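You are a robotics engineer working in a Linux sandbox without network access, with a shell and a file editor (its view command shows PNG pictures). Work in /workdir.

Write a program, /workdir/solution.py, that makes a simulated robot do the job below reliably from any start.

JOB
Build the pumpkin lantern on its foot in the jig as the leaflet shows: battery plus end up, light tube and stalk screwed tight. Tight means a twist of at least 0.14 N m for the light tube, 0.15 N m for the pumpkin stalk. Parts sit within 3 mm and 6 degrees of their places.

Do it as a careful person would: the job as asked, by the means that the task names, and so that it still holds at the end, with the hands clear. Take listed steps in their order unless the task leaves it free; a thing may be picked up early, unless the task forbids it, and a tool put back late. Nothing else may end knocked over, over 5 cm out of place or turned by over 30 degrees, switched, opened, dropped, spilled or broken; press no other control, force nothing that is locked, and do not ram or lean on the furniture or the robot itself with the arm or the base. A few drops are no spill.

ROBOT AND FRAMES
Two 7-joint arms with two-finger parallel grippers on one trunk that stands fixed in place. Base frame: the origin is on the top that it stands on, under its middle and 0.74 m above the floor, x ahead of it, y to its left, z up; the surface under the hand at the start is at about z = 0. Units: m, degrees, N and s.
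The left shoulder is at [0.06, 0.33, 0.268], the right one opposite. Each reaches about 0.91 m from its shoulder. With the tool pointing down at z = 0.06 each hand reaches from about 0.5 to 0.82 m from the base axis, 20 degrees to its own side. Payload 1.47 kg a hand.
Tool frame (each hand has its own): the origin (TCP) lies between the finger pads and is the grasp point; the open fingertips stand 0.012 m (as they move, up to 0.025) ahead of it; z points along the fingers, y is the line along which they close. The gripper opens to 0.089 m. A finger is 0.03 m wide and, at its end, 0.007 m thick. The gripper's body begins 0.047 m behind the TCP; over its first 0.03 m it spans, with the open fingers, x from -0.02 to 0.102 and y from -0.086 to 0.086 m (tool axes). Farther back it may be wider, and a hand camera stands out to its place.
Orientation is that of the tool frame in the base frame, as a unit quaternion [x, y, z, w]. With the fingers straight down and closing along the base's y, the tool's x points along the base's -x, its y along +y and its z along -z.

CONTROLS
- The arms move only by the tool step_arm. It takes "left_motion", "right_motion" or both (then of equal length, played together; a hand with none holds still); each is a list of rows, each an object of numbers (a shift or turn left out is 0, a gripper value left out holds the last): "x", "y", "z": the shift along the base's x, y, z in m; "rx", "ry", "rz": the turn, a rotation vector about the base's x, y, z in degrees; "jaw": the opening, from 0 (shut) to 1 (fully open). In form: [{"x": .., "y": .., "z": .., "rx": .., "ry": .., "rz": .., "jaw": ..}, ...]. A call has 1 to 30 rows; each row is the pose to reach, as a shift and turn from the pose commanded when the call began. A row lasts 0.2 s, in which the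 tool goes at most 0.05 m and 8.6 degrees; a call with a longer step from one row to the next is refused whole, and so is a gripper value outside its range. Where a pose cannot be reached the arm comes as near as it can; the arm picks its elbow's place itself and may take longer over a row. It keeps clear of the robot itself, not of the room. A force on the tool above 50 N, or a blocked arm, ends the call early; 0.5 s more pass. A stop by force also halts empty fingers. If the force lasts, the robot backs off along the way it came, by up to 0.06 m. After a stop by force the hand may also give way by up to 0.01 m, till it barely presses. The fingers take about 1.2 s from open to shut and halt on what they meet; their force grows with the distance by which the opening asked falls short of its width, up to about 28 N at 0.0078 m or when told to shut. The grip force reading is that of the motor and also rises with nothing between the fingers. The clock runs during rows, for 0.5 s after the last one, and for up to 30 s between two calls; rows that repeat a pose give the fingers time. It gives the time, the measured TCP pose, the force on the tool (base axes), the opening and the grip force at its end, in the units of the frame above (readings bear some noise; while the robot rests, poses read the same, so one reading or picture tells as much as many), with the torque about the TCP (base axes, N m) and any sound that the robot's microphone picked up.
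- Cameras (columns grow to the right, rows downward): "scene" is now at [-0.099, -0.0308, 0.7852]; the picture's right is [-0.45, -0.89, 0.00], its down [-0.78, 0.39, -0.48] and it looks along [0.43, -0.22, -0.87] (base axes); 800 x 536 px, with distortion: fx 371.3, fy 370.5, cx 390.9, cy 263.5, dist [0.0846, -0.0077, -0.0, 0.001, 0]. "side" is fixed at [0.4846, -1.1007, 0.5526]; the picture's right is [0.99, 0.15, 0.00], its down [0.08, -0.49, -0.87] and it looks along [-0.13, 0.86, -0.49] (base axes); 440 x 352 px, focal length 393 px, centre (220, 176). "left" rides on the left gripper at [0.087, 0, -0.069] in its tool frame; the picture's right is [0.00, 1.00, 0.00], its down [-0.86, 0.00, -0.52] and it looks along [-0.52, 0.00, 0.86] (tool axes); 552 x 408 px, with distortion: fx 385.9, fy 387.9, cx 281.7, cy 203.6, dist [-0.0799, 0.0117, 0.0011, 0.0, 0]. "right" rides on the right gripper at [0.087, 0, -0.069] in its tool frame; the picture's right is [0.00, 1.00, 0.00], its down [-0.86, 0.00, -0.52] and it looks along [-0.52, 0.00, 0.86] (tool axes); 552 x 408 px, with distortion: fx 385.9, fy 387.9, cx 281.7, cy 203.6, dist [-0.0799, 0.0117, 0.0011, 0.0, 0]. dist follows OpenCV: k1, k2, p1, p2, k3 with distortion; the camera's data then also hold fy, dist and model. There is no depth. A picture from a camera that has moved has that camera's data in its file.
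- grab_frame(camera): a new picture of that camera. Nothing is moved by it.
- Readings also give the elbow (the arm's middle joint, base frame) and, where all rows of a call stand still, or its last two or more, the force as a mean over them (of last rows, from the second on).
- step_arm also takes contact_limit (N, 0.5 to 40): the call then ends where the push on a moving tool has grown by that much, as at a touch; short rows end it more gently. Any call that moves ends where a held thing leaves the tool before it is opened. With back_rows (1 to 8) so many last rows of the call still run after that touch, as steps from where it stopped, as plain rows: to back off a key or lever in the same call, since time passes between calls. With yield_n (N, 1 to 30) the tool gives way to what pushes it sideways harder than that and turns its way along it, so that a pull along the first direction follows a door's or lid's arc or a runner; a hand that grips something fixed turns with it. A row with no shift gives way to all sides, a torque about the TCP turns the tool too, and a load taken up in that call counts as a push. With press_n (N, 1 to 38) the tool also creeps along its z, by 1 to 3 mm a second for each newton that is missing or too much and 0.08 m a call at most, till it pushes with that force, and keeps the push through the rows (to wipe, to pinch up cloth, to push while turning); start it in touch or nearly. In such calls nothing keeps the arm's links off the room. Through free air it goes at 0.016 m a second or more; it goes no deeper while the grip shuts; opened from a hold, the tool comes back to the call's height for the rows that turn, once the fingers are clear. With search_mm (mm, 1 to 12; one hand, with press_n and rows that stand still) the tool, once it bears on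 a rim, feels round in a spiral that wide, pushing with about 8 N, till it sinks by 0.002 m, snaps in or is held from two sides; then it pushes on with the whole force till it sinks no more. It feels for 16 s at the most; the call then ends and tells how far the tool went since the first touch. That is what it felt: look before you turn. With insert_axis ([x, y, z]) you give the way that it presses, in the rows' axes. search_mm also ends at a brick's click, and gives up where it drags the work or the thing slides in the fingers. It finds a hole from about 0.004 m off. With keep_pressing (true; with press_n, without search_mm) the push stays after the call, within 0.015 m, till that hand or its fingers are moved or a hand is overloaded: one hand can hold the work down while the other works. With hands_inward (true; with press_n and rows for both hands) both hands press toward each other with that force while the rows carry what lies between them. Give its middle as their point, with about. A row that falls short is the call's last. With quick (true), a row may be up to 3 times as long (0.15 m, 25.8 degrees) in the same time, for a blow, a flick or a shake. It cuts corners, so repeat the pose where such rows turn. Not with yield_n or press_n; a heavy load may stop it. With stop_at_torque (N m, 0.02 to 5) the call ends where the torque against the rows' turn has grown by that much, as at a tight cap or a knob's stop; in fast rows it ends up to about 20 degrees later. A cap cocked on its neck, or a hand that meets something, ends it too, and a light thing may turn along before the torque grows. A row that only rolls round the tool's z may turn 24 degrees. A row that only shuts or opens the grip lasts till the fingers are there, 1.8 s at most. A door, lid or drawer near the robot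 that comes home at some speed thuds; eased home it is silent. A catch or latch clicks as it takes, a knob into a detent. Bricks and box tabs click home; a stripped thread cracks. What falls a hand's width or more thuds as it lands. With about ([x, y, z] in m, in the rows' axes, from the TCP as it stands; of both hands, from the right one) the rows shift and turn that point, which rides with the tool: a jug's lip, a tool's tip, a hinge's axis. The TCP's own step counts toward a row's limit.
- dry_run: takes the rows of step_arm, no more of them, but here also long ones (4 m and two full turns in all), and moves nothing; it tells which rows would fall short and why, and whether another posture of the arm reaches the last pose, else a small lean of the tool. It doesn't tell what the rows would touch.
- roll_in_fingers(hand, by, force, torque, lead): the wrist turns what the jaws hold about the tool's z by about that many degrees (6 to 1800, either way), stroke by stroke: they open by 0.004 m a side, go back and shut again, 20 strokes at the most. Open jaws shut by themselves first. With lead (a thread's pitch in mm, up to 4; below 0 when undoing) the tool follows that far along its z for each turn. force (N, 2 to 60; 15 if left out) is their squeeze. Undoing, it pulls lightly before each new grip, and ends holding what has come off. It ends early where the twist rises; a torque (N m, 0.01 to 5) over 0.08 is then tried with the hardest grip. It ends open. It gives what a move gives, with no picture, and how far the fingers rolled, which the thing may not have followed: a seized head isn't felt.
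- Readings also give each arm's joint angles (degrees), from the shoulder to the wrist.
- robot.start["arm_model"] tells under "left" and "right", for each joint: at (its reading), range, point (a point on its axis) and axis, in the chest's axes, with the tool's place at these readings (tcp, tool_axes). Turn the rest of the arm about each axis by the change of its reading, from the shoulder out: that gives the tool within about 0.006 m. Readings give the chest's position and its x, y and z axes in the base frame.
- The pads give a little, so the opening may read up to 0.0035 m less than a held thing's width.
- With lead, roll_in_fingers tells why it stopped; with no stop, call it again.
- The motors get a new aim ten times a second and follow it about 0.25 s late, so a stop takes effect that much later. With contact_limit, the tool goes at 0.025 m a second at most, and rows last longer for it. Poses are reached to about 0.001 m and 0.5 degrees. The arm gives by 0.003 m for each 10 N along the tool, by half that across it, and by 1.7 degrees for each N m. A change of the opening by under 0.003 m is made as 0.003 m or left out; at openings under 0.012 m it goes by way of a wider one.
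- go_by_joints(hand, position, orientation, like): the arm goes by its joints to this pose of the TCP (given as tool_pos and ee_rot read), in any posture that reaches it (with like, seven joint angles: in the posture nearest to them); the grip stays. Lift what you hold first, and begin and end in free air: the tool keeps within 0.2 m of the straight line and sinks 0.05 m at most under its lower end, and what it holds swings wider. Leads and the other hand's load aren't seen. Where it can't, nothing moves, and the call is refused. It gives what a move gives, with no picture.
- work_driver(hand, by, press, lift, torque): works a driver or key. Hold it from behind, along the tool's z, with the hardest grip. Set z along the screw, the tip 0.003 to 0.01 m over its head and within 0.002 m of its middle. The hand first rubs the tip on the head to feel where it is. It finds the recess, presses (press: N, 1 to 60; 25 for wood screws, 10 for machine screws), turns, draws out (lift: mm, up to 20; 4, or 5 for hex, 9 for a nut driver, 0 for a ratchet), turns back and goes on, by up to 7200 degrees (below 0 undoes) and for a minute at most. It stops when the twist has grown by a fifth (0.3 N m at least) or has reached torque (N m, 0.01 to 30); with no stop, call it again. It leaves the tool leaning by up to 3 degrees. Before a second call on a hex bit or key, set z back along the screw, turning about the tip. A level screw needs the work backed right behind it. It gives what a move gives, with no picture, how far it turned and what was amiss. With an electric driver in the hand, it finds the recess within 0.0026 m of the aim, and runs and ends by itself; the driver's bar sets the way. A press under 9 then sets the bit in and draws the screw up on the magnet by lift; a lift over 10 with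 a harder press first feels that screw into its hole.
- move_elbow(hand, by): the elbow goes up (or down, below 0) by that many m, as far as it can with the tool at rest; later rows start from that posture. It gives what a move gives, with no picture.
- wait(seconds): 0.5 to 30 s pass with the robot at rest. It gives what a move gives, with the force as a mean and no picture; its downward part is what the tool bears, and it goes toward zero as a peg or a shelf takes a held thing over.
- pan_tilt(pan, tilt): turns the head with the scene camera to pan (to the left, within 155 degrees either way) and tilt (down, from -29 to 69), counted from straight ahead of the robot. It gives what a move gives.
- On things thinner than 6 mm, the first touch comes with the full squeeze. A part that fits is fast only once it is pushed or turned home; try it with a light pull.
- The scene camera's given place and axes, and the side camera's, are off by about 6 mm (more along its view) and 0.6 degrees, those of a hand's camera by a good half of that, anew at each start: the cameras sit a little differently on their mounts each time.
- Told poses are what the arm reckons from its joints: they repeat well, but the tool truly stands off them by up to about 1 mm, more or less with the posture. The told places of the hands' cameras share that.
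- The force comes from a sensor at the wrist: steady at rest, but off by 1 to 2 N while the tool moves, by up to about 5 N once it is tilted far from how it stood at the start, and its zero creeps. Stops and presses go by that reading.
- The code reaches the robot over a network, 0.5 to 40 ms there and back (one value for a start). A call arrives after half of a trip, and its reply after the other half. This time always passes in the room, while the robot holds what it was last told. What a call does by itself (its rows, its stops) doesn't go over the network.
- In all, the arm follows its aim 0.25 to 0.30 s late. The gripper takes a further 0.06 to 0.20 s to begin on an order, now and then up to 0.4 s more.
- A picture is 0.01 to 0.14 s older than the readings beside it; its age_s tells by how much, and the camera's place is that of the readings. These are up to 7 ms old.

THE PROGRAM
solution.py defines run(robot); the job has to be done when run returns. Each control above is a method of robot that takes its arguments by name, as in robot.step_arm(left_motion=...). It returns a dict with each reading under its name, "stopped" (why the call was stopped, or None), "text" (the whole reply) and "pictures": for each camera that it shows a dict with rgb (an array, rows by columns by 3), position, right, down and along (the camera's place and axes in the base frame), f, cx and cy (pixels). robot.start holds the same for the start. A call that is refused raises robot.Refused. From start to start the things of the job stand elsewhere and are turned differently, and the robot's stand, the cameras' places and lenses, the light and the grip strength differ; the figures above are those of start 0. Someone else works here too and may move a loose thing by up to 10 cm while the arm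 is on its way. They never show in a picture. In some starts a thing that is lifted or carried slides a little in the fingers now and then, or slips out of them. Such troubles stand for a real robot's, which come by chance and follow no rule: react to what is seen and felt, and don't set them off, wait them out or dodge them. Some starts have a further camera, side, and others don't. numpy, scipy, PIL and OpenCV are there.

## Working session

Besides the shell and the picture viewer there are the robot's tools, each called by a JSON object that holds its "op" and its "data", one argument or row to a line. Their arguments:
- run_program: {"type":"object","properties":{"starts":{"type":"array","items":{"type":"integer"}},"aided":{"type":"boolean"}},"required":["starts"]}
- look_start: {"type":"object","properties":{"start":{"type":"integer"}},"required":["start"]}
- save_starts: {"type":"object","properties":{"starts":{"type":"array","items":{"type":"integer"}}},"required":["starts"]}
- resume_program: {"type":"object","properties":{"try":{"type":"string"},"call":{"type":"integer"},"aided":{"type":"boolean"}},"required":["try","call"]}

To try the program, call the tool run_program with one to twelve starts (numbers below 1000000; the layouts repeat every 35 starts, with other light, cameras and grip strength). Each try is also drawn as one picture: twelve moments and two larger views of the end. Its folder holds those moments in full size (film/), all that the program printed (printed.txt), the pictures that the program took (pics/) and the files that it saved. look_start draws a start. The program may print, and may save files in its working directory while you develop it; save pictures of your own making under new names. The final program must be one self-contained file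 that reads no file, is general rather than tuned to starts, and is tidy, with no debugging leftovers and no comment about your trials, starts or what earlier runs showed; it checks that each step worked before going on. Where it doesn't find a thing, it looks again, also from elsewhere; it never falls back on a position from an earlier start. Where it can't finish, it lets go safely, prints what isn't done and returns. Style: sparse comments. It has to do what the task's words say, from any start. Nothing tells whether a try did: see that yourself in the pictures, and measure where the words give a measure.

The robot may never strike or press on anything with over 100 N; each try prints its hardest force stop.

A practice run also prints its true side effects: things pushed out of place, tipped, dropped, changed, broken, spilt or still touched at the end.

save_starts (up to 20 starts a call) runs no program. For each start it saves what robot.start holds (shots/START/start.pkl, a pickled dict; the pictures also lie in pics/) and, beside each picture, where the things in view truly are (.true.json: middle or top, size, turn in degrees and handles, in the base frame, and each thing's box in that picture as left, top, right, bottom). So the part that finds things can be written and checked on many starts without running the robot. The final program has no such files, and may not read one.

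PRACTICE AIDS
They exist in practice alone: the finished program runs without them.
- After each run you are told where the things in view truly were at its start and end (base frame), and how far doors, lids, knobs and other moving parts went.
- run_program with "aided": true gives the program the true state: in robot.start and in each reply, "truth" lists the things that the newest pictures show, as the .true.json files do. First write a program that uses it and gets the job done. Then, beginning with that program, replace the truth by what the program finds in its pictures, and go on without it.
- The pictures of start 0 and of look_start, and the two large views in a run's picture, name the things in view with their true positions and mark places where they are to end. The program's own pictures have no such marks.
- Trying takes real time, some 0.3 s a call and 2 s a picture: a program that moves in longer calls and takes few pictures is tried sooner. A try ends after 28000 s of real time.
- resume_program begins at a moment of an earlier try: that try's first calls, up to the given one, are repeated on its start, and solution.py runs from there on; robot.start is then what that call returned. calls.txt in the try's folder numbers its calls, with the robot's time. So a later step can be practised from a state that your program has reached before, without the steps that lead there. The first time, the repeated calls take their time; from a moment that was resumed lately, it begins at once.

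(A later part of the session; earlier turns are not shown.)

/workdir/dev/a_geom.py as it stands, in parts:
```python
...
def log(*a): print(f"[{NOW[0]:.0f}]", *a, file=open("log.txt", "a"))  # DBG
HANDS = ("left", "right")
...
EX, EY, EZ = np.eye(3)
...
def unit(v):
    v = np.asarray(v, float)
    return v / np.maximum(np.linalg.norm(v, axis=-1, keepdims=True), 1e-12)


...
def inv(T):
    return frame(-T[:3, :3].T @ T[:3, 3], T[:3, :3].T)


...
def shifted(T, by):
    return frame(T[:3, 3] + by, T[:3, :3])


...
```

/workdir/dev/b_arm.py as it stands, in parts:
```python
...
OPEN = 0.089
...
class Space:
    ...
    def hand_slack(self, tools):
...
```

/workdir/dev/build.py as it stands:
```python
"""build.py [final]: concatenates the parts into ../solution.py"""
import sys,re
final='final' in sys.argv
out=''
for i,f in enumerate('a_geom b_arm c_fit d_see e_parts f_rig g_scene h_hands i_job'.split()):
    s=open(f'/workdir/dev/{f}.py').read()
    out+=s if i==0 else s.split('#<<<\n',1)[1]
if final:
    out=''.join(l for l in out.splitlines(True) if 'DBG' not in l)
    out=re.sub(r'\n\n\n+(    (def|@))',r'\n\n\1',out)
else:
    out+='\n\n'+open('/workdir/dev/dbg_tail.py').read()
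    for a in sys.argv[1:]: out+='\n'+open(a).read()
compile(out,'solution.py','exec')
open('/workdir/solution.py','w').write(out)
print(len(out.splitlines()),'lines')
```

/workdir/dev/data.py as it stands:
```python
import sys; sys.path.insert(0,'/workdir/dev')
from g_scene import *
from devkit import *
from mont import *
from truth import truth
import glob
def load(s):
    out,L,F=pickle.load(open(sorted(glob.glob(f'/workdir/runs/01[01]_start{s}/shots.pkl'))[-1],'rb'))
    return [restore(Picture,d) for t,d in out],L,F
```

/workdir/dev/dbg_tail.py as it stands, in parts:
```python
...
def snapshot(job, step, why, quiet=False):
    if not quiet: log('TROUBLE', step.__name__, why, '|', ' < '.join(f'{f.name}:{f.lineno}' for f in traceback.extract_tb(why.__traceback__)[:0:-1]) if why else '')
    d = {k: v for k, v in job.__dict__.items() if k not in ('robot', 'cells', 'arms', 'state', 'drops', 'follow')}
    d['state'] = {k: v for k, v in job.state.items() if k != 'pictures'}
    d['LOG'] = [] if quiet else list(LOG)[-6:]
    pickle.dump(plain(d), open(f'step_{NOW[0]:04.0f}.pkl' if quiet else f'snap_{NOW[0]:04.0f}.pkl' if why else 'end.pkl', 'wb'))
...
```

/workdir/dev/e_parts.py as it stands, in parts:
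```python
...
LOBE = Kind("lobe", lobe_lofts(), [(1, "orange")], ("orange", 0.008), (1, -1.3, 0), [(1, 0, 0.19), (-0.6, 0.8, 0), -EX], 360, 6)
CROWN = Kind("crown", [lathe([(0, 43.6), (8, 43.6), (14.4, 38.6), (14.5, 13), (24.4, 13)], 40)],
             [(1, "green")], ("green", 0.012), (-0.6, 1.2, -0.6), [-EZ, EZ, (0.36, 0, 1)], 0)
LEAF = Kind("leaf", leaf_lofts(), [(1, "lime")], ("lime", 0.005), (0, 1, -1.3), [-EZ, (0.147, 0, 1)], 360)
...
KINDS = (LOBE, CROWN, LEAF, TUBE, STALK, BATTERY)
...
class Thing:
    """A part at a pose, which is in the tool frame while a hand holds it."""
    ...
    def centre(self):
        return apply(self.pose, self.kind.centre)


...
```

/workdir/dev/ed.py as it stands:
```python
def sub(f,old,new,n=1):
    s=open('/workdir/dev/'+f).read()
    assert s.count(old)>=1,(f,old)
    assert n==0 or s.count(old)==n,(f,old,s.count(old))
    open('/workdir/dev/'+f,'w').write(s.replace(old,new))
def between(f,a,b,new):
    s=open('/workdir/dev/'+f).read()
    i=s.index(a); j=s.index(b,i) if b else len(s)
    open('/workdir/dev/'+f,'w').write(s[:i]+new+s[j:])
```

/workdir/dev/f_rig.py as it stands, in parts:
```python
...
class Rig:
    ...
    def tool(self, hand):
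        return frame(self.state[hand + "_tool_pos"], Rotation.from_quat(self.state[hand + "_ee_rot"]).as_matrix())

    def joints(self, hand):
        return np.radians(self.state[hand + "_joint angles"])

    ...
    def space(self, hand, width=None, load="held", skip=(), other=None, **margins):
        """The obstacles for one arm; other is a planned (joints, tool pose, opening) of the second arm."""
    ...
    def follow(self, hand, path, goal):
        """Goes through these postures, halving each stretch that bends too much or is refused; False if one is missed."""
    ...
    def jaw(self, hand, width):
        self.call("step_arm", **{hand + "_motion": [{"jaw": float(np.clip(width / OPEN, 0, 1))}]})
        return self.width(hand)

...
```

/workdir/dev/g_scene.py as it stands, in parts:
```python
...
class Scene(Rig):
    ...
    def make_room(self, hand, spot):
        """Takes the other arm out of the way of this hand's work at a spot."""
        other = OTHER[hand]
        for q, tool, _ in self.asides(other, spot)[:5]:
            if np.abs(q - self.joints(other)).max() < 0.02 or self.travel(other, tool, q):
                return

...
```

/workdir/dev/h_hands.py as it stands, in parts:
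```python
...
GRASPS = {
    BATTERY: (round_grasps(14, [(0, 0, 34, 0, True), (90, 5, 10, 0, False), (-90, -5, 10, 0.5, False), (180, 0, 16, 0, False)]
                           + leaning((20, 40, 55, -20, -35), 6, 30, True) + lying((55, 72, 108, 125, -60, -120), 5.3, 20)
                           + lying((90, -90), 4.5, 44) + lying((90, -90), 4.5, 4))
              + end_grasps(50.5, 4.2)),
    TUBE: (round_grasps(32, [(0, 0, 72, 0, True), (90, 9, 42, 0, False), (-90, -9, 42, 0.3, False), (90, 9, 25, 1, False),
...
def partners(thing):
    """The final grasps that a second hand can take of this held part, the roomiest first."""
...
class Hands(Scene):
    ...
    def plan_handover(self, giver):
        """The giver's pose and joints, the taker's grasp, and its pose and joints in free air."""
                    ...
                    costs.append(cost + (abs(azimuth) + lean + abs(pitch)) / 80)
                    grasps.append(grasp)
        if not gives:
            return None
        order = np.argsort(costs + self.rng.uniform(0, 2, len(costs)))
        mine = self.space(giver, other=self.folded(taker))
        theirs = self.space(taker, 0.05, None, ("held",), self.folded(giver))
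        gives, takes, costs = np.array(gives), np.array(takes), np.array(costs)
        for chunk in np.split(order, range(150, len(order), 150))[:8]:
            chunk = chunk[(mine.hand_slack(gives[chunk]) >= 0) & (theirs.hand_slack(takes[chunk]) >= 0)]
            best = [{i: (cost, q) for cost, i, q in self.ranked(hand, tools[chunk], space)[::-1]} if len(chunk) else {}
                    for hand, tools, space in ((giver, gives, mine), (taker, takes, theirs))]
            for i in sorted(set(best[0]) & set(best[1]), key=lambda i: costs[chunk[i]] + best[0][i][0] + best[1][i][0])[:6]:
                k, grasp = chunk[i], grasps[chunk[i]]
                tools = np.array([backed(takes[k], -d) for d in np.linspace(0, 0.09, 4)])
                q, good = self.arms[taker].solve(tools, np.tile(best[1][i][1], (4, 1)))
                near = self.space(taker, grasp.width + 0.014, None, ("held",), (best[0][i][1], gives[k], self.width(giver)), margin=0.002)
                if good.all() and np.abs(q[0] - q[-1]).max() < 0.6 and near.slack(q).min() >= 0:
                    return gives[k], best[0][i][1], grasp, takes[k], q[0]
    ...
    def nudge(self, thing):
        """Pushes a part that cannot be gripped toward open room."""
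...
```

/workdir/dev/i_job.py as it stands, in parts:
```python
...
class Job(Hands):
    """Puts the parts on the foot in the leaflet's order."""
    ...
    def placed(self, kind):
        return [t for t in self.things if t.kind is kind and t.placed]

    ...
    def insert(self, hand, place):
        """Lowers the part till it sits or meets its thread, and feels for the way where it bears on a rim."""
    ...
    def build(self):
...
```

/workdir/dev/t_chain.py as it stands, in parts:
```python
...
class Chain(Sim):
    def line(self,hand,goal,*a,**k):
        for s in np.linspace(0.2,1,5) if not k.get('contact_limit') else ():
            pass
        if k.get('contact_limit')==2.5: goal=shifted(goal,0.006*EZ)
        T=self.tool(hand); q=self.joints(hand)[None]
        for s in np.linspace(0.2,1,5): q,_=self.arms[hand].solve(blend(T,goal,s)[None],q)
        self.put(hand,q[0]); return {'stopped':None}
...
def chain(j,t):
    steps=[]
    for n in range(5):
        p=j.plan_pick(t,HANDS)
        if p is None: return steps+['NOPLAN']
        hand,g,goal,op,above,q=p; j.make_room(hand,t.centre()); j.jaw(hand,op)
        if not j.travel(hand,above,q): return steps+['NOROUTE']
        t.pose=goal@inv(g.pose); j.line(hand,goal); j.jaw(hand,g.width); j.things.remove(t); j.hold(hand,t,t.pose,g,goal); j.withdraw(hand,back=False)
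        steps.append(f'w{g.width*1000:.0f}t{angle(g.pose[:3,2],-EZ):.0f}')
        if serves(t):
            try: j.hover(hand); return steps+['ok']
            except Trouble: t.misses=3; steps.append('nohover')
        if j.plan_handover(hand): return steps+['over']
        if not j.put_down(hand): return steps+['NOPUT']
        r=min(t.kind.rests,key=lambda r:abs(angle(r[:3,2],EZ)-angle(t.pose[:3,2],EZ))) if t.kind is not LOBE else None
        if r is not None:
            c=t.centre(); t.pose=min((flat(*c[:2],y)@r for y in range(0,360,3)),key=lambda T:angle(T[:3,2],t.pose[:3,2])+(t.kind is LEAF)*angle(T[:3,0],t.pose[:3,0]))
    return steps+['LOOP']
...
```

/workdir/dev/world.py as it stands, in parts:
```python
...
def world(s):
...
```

```bash
cd /workdir/dev; python3 - <<'E'
from ed import *
sub('h_hands.py','''        for chunk in np.split(order, range(150, len(order), 150))[:8]:
            chunk = chunk[(mine.hand_slack(gives[chunk]) >= 0) & (theirs.hand_slack(takes[chunk]) >= 0)]
''','''        for chunk in np.split(order, range(150, len(order), 150)):
            chunk = chunk[(mine.hand_slack(gives[chunk]) >= 0) & (theirs.hand_slack(takes[chunk]) >= 0)]
''')
E
cat > /tmp/t.py <<'E'
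import sys; sys.path.insert(0,'/workdir/dev')
from t_chain import *
for s in (21,33,17,5):
    j=world(s)
    for k,gs in ((LEAF,[g for g in GRASPS[LEAF] if not g.final][:2]),(CROWN,[g for g in GRASPS[CROWN] if not g.final][:2])):
      for g in gs:
        for hand in HANDS:
            t=Thing(k,inv(g.pose)); t.grasp=g; j.held={h:None for h in HANDS}; j.held[hand]=t; j.state[hand+'_grip_width']=g.width
            t0=time.time(); p=j.plan_handover(hand); print(s,k.name,hand,len(partners(t)),p and (p[0][:3,3],p[0][:3,2]),round(time.time()-t0,1))
E
python3 /tmp/t.py
```

```text
21 leaf left 2 (array([0.28, 0.02, 0.22]), array([ 0.  , -1.  ,  0.07])) 0.9
21 leaf right 2 (array([ 0.35, -0.03,  0.2 ]), array([-0.4 ,  0.87,  0.28])) 3.0
21 leaf left 2 (array([0.28, 0.02, 0.18]), array([ 0.  , -1.  , -0.07])) 0.9
21 leaf right 2 (array([ 0.45, -0.02,  0.18]), array([-0.64,  0.76, -0.07])) 1.7
21 crown left 2 (array([0.3 , 0.03, 0.17]), array([ 0., -1.,  0.])) 1.4
21 crown right 2 (array([ 0.26, -0.11,  0.17]), array([0., 1., 0.])) 6.0
21 crown left 2 (array([0.24, 0.03, 0.2 ]), array([ 0., -1.,  0.])) 0.9
21 crown right 2 (array([ 0.24, -0.19,  0.2 ]), array([0., 1., 0.])) 1.8
33 leaf left 2 (array([0.44, 0.11, 0.2 ]), array([-0.67, -0.69,  0.28])) 4.2
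33 leaf right 2 (array([ 0.35, -0.02,  0.22]), array([0.34, 0.94, 0.07])) 1.2
33 leaf left 2 (array([0.46, 0.1 , 0.19]), array([-0.29, -0.96, -0.04])) 4.1
33 leaf right 2 (array([ 0.28, -0.02,  0.18]), array([ 0.  ,  1.  , -0.07])) 1.1
33 crown left 2 (array([0.24, 0.27, 0.14]), array([ 0., -1.,  0.])) 5.2
33 crown right 2 (array([0.23, 0.01, 0.14]), array([0.64, 0.77, 0.  ])) 1.1
33 crown left 2 (array([0.41, 0.28, 0.2 ]), array([-0.34, -0.94,  0.  ])) 4.4
33 crown right 2 (array([ 0.31, -0.04,  0.2 ]), array([0.34, 0.94, 0.  ])) 2.2
17 leaf left 2 (array([0.35, 0.1 , 0.22]), array([ 0.34, -0.94,  0.07])) 1.5
17 leaf right 2 (array([ 0.36, -0.02,  0.22]), array([-0.37,  0.93,  0.06])) 3.0
17 leaf left 2 (array([0.35, 0.1 , 0.18]), array([ 0.34, -0.94, -0.07])) 1.0
17 leaf right 2 (array([ 0.45, -0.02,  0.18]), array([-0.64,  0.76, -0.07])) 1.6
17 crown left 2 (array([0.29, 0.03, 0.17]), array([ 0.34, -0.94,  0.  ])) 1.1
17 crown right 2 (array([ 0.33, -0.04,  0.14]), array([-0.34,  0.94,  0.  ])) 1.3
17 crown left 2 (array([0.24, 0.03, 0.2 ]), array([ 0., -1.,  0.])) 1.4
17 crown right 2 (array([ 0.23, -0.27,  0.22]), array([0., 1., 0.])) 4.0
5 leaf left 2 (array([0.27, 0.1 , 0.22]), array([-0.03, -1.  ,  0.06])) 1.0
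5 leaf right 2 (array([ 0.27, -0.02,  0.22]), array([-0.03,  1.  ,  0.06])) 1.1
5 leaf left 2 (array([0.28, 0.1 , 0.18]), array([ 0.  , -1.  , -0.07])) 0.9
5 leaf right 2 (array([ 0.28, -0.02,  0.18]), array([ 0.  ,  1.  , -0.07])) 0.9
5 crown left 2 (array([0.3 , 0.11, 0.17]), array([ 0., -1.,  0.])) 1.2
5 crown right 2 (array([0.33, 0.04, 0.14]), array([-0.34,  0.94,  0.  ])) 1.4
5 crown left 2 (array([0.4 , 0.03, 0.2 ]), array([ 0., -1.,  0.])) 0.9
5 crown right 2 (array([ 0.31, -0.03,  0.22]), array([0., 1., 0.])) 0.7
```

```bash
cd /workdir/dev; python3 - <<'E'
from ed import *
sub('t_chain.py',"        if p is None: return steps+['NOPLAN']\n","""        if p is None:
            c=t.centre(); j.nudge(t)
            if np.linalg.norm(t.centre()-c)<0.005: return steps+['NOPLAN']
            steps.append('nudge'); continue
""")
E
OMP_NUM_THREADS=1 timeout 570 python3 t_chain.py 2 leaflet ligh0 ligh0 batt1 stal1
```

```text
('battery', 1) t 5.9
    22 w50t90 w14t90 over 
    3 NOPLAN [(16, [0.47, -0.03]), (21, [0.37, 0.08]), (32, [0.64, -0.19])]
('light tube', 0) t 5.3
    19 w8t90 w32t90 over 
    2 w8t90 w32t55 w32t0 ok 
    1 NOPLAN [(12, [0.65, 0.17])]
    1 w32t90 over 
    1 w8t90 NOPUT [(32, [0.43, 0.03])]
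('stalk', 1) t 7.4
    17 w32t90 w23t90 w23t0 ok 
    4 NOPLAN [(6, [0.6, -0.12]), (26, [0.51, 0.19]), (30, [0.52, -0.12])]
```

```bash
cd /workdir/dev; cat > stress.py <<'E'
class Stress(Job):
    drops = None
    def mode(self, hand):
        kind = self.held[hand].kind
        if self.drops is None:
            self.luck = np.random.default_rng(int(abs(self.foot['left'][0, 3]) * 1e7) % 99991)
            self.drops = {k: [str(m) for m in self.luck.choice(['lift', 'carry', 'hover', 'rim'], 1 + (k is LOBE), p=[0.3, 0.3, 0.25, 0.15])] for k in KINDS}
            self.after = int(self.luck.integers(5))
        if kind is LOBE and len(self.placed(LOBE)) < self.after: return None
        return self.drops[kind][0] if self.drops[kind] else None
    def drop(self, hand, v=np.zeros(3)):
        thing = self.held[hand]; w = thing.grasp.width
        log('DROP', self.drops[thing.kind].pop(0), thing.kind.name, self.tool(hand)[:3, 3], v)
        self.robot.step_arm(**{hand + '_motion': [dict(x=float(v[0] * n), y=float(v[1] * n), z=float(v[2] * n), jaw=min(1, (w + 0.008) / OPEN)) for n in (1, 2, 3)]})
        reply = self.robot.step_arm(**{hand + '_motion': [dict(z=z) for z in (0.02, 0.04, 0.06)]})
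        self.state.update(reply)
        self.jaw(hand, 0)
    def withdraw(self, hand, skip=(), back=True):
        if self.held[hand] and not back and self.mode(hand) == 'lift':
            self.line(hand, shifted(self.tool(hand), self.luck.uniform(0.005, 0.05) * EZ), 0.015); self.drop(hand, 0.01 * EZ)
        return Job.withdraw(self, hand, skip, back)
    def insert(self, hand, place):
        if self.mode(hand) == 'rim': self.drop(hand, np.r_[self.luck.normal(size=2) * 0.0005, 0])
        return Job.insert(self, hand, place)
    def hover(self, hand):
        if self.mode(hand) == 'hover':
            Job.hover(self, hand); self.drop(hand, np.r_[self.luck.normal(size=2) * 0.002, 0])
        if self.mode(hand) != 'carry':
            return Job.hover(self, hand)
        self.make_room(hand, self.foot[hand][:3, 3])
        q0 = self.joints(hand); follow = self.follow
        def cut(h, path, goal):
            if h != hand: return follow(h, path, goal)
            del self.follow
            s = self.luck.uniform(0.05, 1.0) * len(path); k = min(int(s), len(path) - 1)
            a = q0 if k == 0 else path[k - 1]; q = a + (s - k) * (path[k] - a)
            T = self.arms[hand].tool(q)[0]; v = unit((self.arms[hand].tool(q + 0.02 * (path[k] - a))[0] - T)[:3, 3] * [1, 1, 0]) * self.luck.uniform(0, 0.025)
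            follow(h, path[:k] + [q], T)
            self.drop(hand, v * (self.space(hand).hand_slack([shifted(T, n * v) for n in (1, 2, 3)]).min() > 0))
            return True
        self.follow = cut
        try: return Job.hover(self, hand)
        finally: self.__dict__.pop('follow', None)
def run(robot):
    t0 = time.time(); job = Stress(robot); job.build()
    log('cpu', time.process_time(), 'wall', t0 % 1e4, time.time() - t0, 'MB', resource.getrusage(0).ru_maxrss // 1024); snapshot(job, run, None)
E
python3 t_det.py 1 2 8 10 12 14 20 25 2>&1 | cut -c1-330; python3 build.py stress.py; df -h /workdir | tail -1; du -sh ../runs
```

```text
Traceback (most recent call last):
  File "/workdir/dev/t_det.py", line 10, in <module>
    for p in P: sc.observe([p])
                ~~~~~~~~~~^^^^^
  File "/workdir/dev/g_scene.py", line 157, in observe
    self.screen(pic)
    ~~~~~~~~~~~^^^^^
  File "/workdir/dev/g_scene.py", line 128, in screen
    if pic.fixed is not None:
       ^^^^^^^^^
AttributeError: 'Picture' object has no attribute 'fixed'
2431 lines
/dev/vda        252G  8.6G   73G  11% /
7.0G	../runs
```

```bash
cd /workdir/dev; sed -i 's/^    t0=time.time()$/    t0=time.time()\n    for p in P: p.fixed=None; p.parts={}/' t_det.py; python3 t_det.py 1 2 8 10 12 14 20 25 2>&1 | cut -c1-330
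```

```text
1 time 12.0 8 wood 2380
 batt 3mm q0.65 t0/0; lobe 2mm q0.95 t101/79 x11; lobe 4mm q0.92 t97/86 x7; lobe 2mm q0.97 t101/79 x11; lobe 2mm q0.97 t101/79 x11; lobe 1mm q0.96 t102/79 x12; lobe 2mm q0.95 t100/79 x10; crow 2mm q0.96 t0/0; leaf 2mm q0.93 t0/0; ligh 1mm q0.91 t90/90; stal 1mm q0.89 t0/0;
  extra []
2 time 13.1 9 wood 2654
 batt 4mm q0.73 t0/0; lobe 2mm q0.96 t101/79 x11; lobe 5mm q0.92 t101/101 x11; lobe 2mm q0.95 t100/79 x10; lobe 2mm q0.96 t100/79 x10; lobe 2mm q0.86 t94/86 x4; lobe 3mm q0.80 t100/79 x10; crow 3mm q0.98 t0/0; leaf 0mm q0.97 t0/0; ligh 3mm q0.96 t90/90; stal 1mm q0.88 t0/0;
  extra []
8 time 7.6 7 wood 1980
 batt 8mm q0.69 t0/0; lobe 7mm q0.95 t101/79 x11; lobe 9mm q0.97 t100/79 x10; lobe 8mm q0.96 t100/79 x10; lobe 1mm q0.98 t101/79 x11; lobe 19mm q0.65 t100/90 x10; lobe 2mm q0.98 t101/79 x11; crow 8mm q0.99 t0/0; leaf 1mm q0.95 t0/0; ligh 7mm q0.89 t90/90; stal 1mm q0.93 t0/0;
  extra [('light tube', array([0.74, 0.76, 0.02]), np.float64(0.5))]
10 time 15.1 8 wood 2730
 batt 1mm q0.87 t0/0; lobe 2mm q0.98 t101/79 x11; lobe 2mm q0.98 t101/79 x11; lobe 3mm q0.76 t101/79 x11; lobe 2mm q0.92 t101/101 x11; lobe 2mm q0.97 t101/79 x11; lobe 6mm q0.52 t101/101 x11; crow 1mm q0.97 t0/0; leaf 2mm q0.95 t0/0; ligh 2mm q0.91 t90/90; stal 3mm q0.92 t0/0;
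  extra []
12 time 8.6 7 wood 2676
 batt 1mm q0.95 t0/0; lobe 2mm q0.94 t101/79 x11; lobe 2mm q0.97 t101/79 x11; lobe 3mm q0.95 t102/79 x12; lobe 2mm q0.88 t102/79 x12; lobe 1mm q0.93 t101/79 x11; lobe 2mm q0.96 t101/101 x11; crow 1mm q0.98 t0/0; leaf 1mm q0.96 t0/0; ligh 1mm q0.92 t0/0; stal 2mm q0.85 t0/0;
  extra []
14 time 11.6 9 wood 2648
 batt 1mm q0.78 t0/0; lobe 4mm q0.96 t102/79 x12; lobe 4mm q0.92 t101/79 x11; lobe 3mm q0.93 t100/79 x10; lobe 3mm q0.97 t101/79 x11; lobe 3mm q0.97 t101/79 x11; lobe 1mm q0.98 t101/79 x11; crow 2mm q0.97 t0/0; leaf 4mm q0.97 t0/0; ligh 2mm q0.94 t90/90; stal 3mm q0.91 t0/0;
  extra []
20 time 7.6 8 wood 2644
 batt 1mm q0.68 t0/0; lobe 2mm q0.95 t100/79 x10; lobe 1mm q0.90 t89/90 x127; lobe 1mm q0.95 t101/79 x11; lobe 2mm q0.98 t102/79 x12; lobe 2mm q0.96 t101/79 x11; lobe 2mm q0.96 t101/79 x11; crow 0mm q0.99 t0/0; leaf 2mm q0.98 t0/0; ligh 2mm q0.91 t90/90; stal 1mm q0.75 t0/0;
  extra []
25 time 10.6 8 wood 2652
 batt 1mm q0.84 t0/0; lobe 3mm q0.93 t101/79 x11; lobe 2mm q0.93 t101/79 x11; lobe 2mm q0.96 t101/79 x11; lobe 2mm q0.93 t102/79 x12; lobe 1mm q0.92 t90/90 x127; lobe 3mm q0.97 t101/101 x11; crow 2mm q0.98 t0/0; leaf 2mm q0.95 t0/0; ligh 1mm q0.88 t90/90; stal 1mm q0.94 t0/0;
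  extra []
```

```bash
cd /workdir; ls; wc -l solution.py; ls runs | tail -20; cat dev/build.py; cat dev/stress.py
```

```text
bak
dev
pics
runs
shots
solution.py
start0
tab.py
tab2.py
2431 solution.py
032_start8
033_start12
033_start13
033_start14
033_start26
033_start33
033_start34
033_start7
033_start9
034_start13
035_start13
036_start34
037_start15
037_start17
037_start18
037_start19
037_start21
037_start22
037_start23
037_start33
"""build.py [final]: concatenates the parts into ../solution.py"""
import sys,re
final='final' in sys.argv
out=''
for i,f in enumerate('a_geom b_arm c_fit d_see e_parts f_rig g_scene h_hands i_job'.split()):
    s=open(f'/workdir/dev/{f}.py').read()
    out+=s if i==0 else s.split('#<<<\n',1)[1]
if final:
    out=''.join(l for l in out.splitlines(True) if 'DBG' not in l)
    out=re.sub(r'\n\n\n+(    (def|@))',r'\n\n\1',out)
else:
    out+='\n\n'+open('/workdir/dev/dbg_tail.py').read()
    for a in sys.argv[1:]: out+='\n'+open(a).read()
compile(out,'solution.py','exec')
open('/workdir/solution.py','w').write(out)
print(len(out.splitlines()),'lines')
class Stress(Job):
    drops = None
    def mode(self, hand):
        kind = self.held[hand].kind
        if self.drops is None:
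            self.luck = np.random.default_rng(int(abs(self.foot['left'][0, 3]) * 1e7) % 99991)
            self.drops = {k: [str(m) for m in self.luck.choice(['lift', 'carry', 'hover', 'rim'], 1 + (k is LOBE), p=[0.3, 0.3, 0.25, 0.15])] for k in KINDS}
            self.after = int(self.luck.integers(5))
        if kind is LOBE and len(self.placed(LOBE)) < self.after: return None
        return self.drops[kind][0] if self.drops[kind] else None
    def drop(self, hand, v=np.zeros(3)):
        thing = self.held[hand]; w = thing.grasp.width
        log('DROP', self.drops[thing.kind].pop(0), thing.kind.name, self.tool(hand)[:3, 3], v)
        self.robot.step_arm(**{hand + '_motion': [dict(x=float(v[0] * n), y=float(v[1] * n), z=float(v[2] * n), jaw=min(1, (w + 0.008) / OPEN)) for n in (1, 2, 3)]})
        reply = self.robot.step_arm(**{hand + '_motion': [dict(z=z) for z in (0.02, 0.04, 0.06)]})
        self.state.update(reply)
        self.jaw(hand, 0)
    def withdraw(self, hand, skip=(), back=True):
        if self.held[hand] and not back and self.mode(hand) == 'lift':
            self.line(hand, shifted(self.tool(hand), self.luck.uniform(0.005, 0.05) * EZ), 0.015); self.drop(hand, 0.01 * EZ)
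        return Job.withdraw(self, hand, skip, back)
    def insert(self, hand, place):
        if self.mode(hand) == 'rim': self.drop(hand, np.r_[self.luck.normal(size=2) * 0.0005, 0])
        return Job.insert(self, hand, place)
    def hover(self, hand):
        if self.mode(hand) == 'hover':
            Job.hover(self, hand); self.drop(hand, np.r_[self.luck.normal(size=2) * 0.002, 0])
        if self.mode(hand) != 'carry':
            return Job.hover(self, hand)
        self.make_room(hand, self.foot[hand][:3, 3])
        q0 = self.joints(hand); follow = self.follow
        def cut(h, path, goal):
            if h != hand: return follow(h, path, goal)
            del self.follow
            s = self.luck.uniform(0.05, 1.0) * len(path); k = min(int(s), len(path) - 1)
            a = q0 if k == 0 else path[k - 1]; q = a + (s - k) * (path[k] - a)
            T = self.arms[hand].tool(q)[0]; v = unit((self.arms[hand].tool(q + 0.02 * (path[k] - a))[0] - T)[:3, 3] * [1, 1, 0]) * self.luck.uniform(0, 0.025)
            follow(h, path[:k] + [q], T)
            self.drop(hand, v * (self.space(hand).hand_slack([shifted(T, n * v) for n in (1, 2, 3)]).min() > 0))
            return True
        self.follow = cut
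        try: return Job.hover(self, hand)
        finally: self.__dict__.pop('follow', None)
def run(robot):
    t0 = time.time(); job = Stress(robot); job.build()
    log('cpu', time.process_time(), 'wall', t0 % 1e4, time.time() - t0, 'MB', resource.getrusage(0).ru_maxrss // 1024); snapshot(job, run, None)
```

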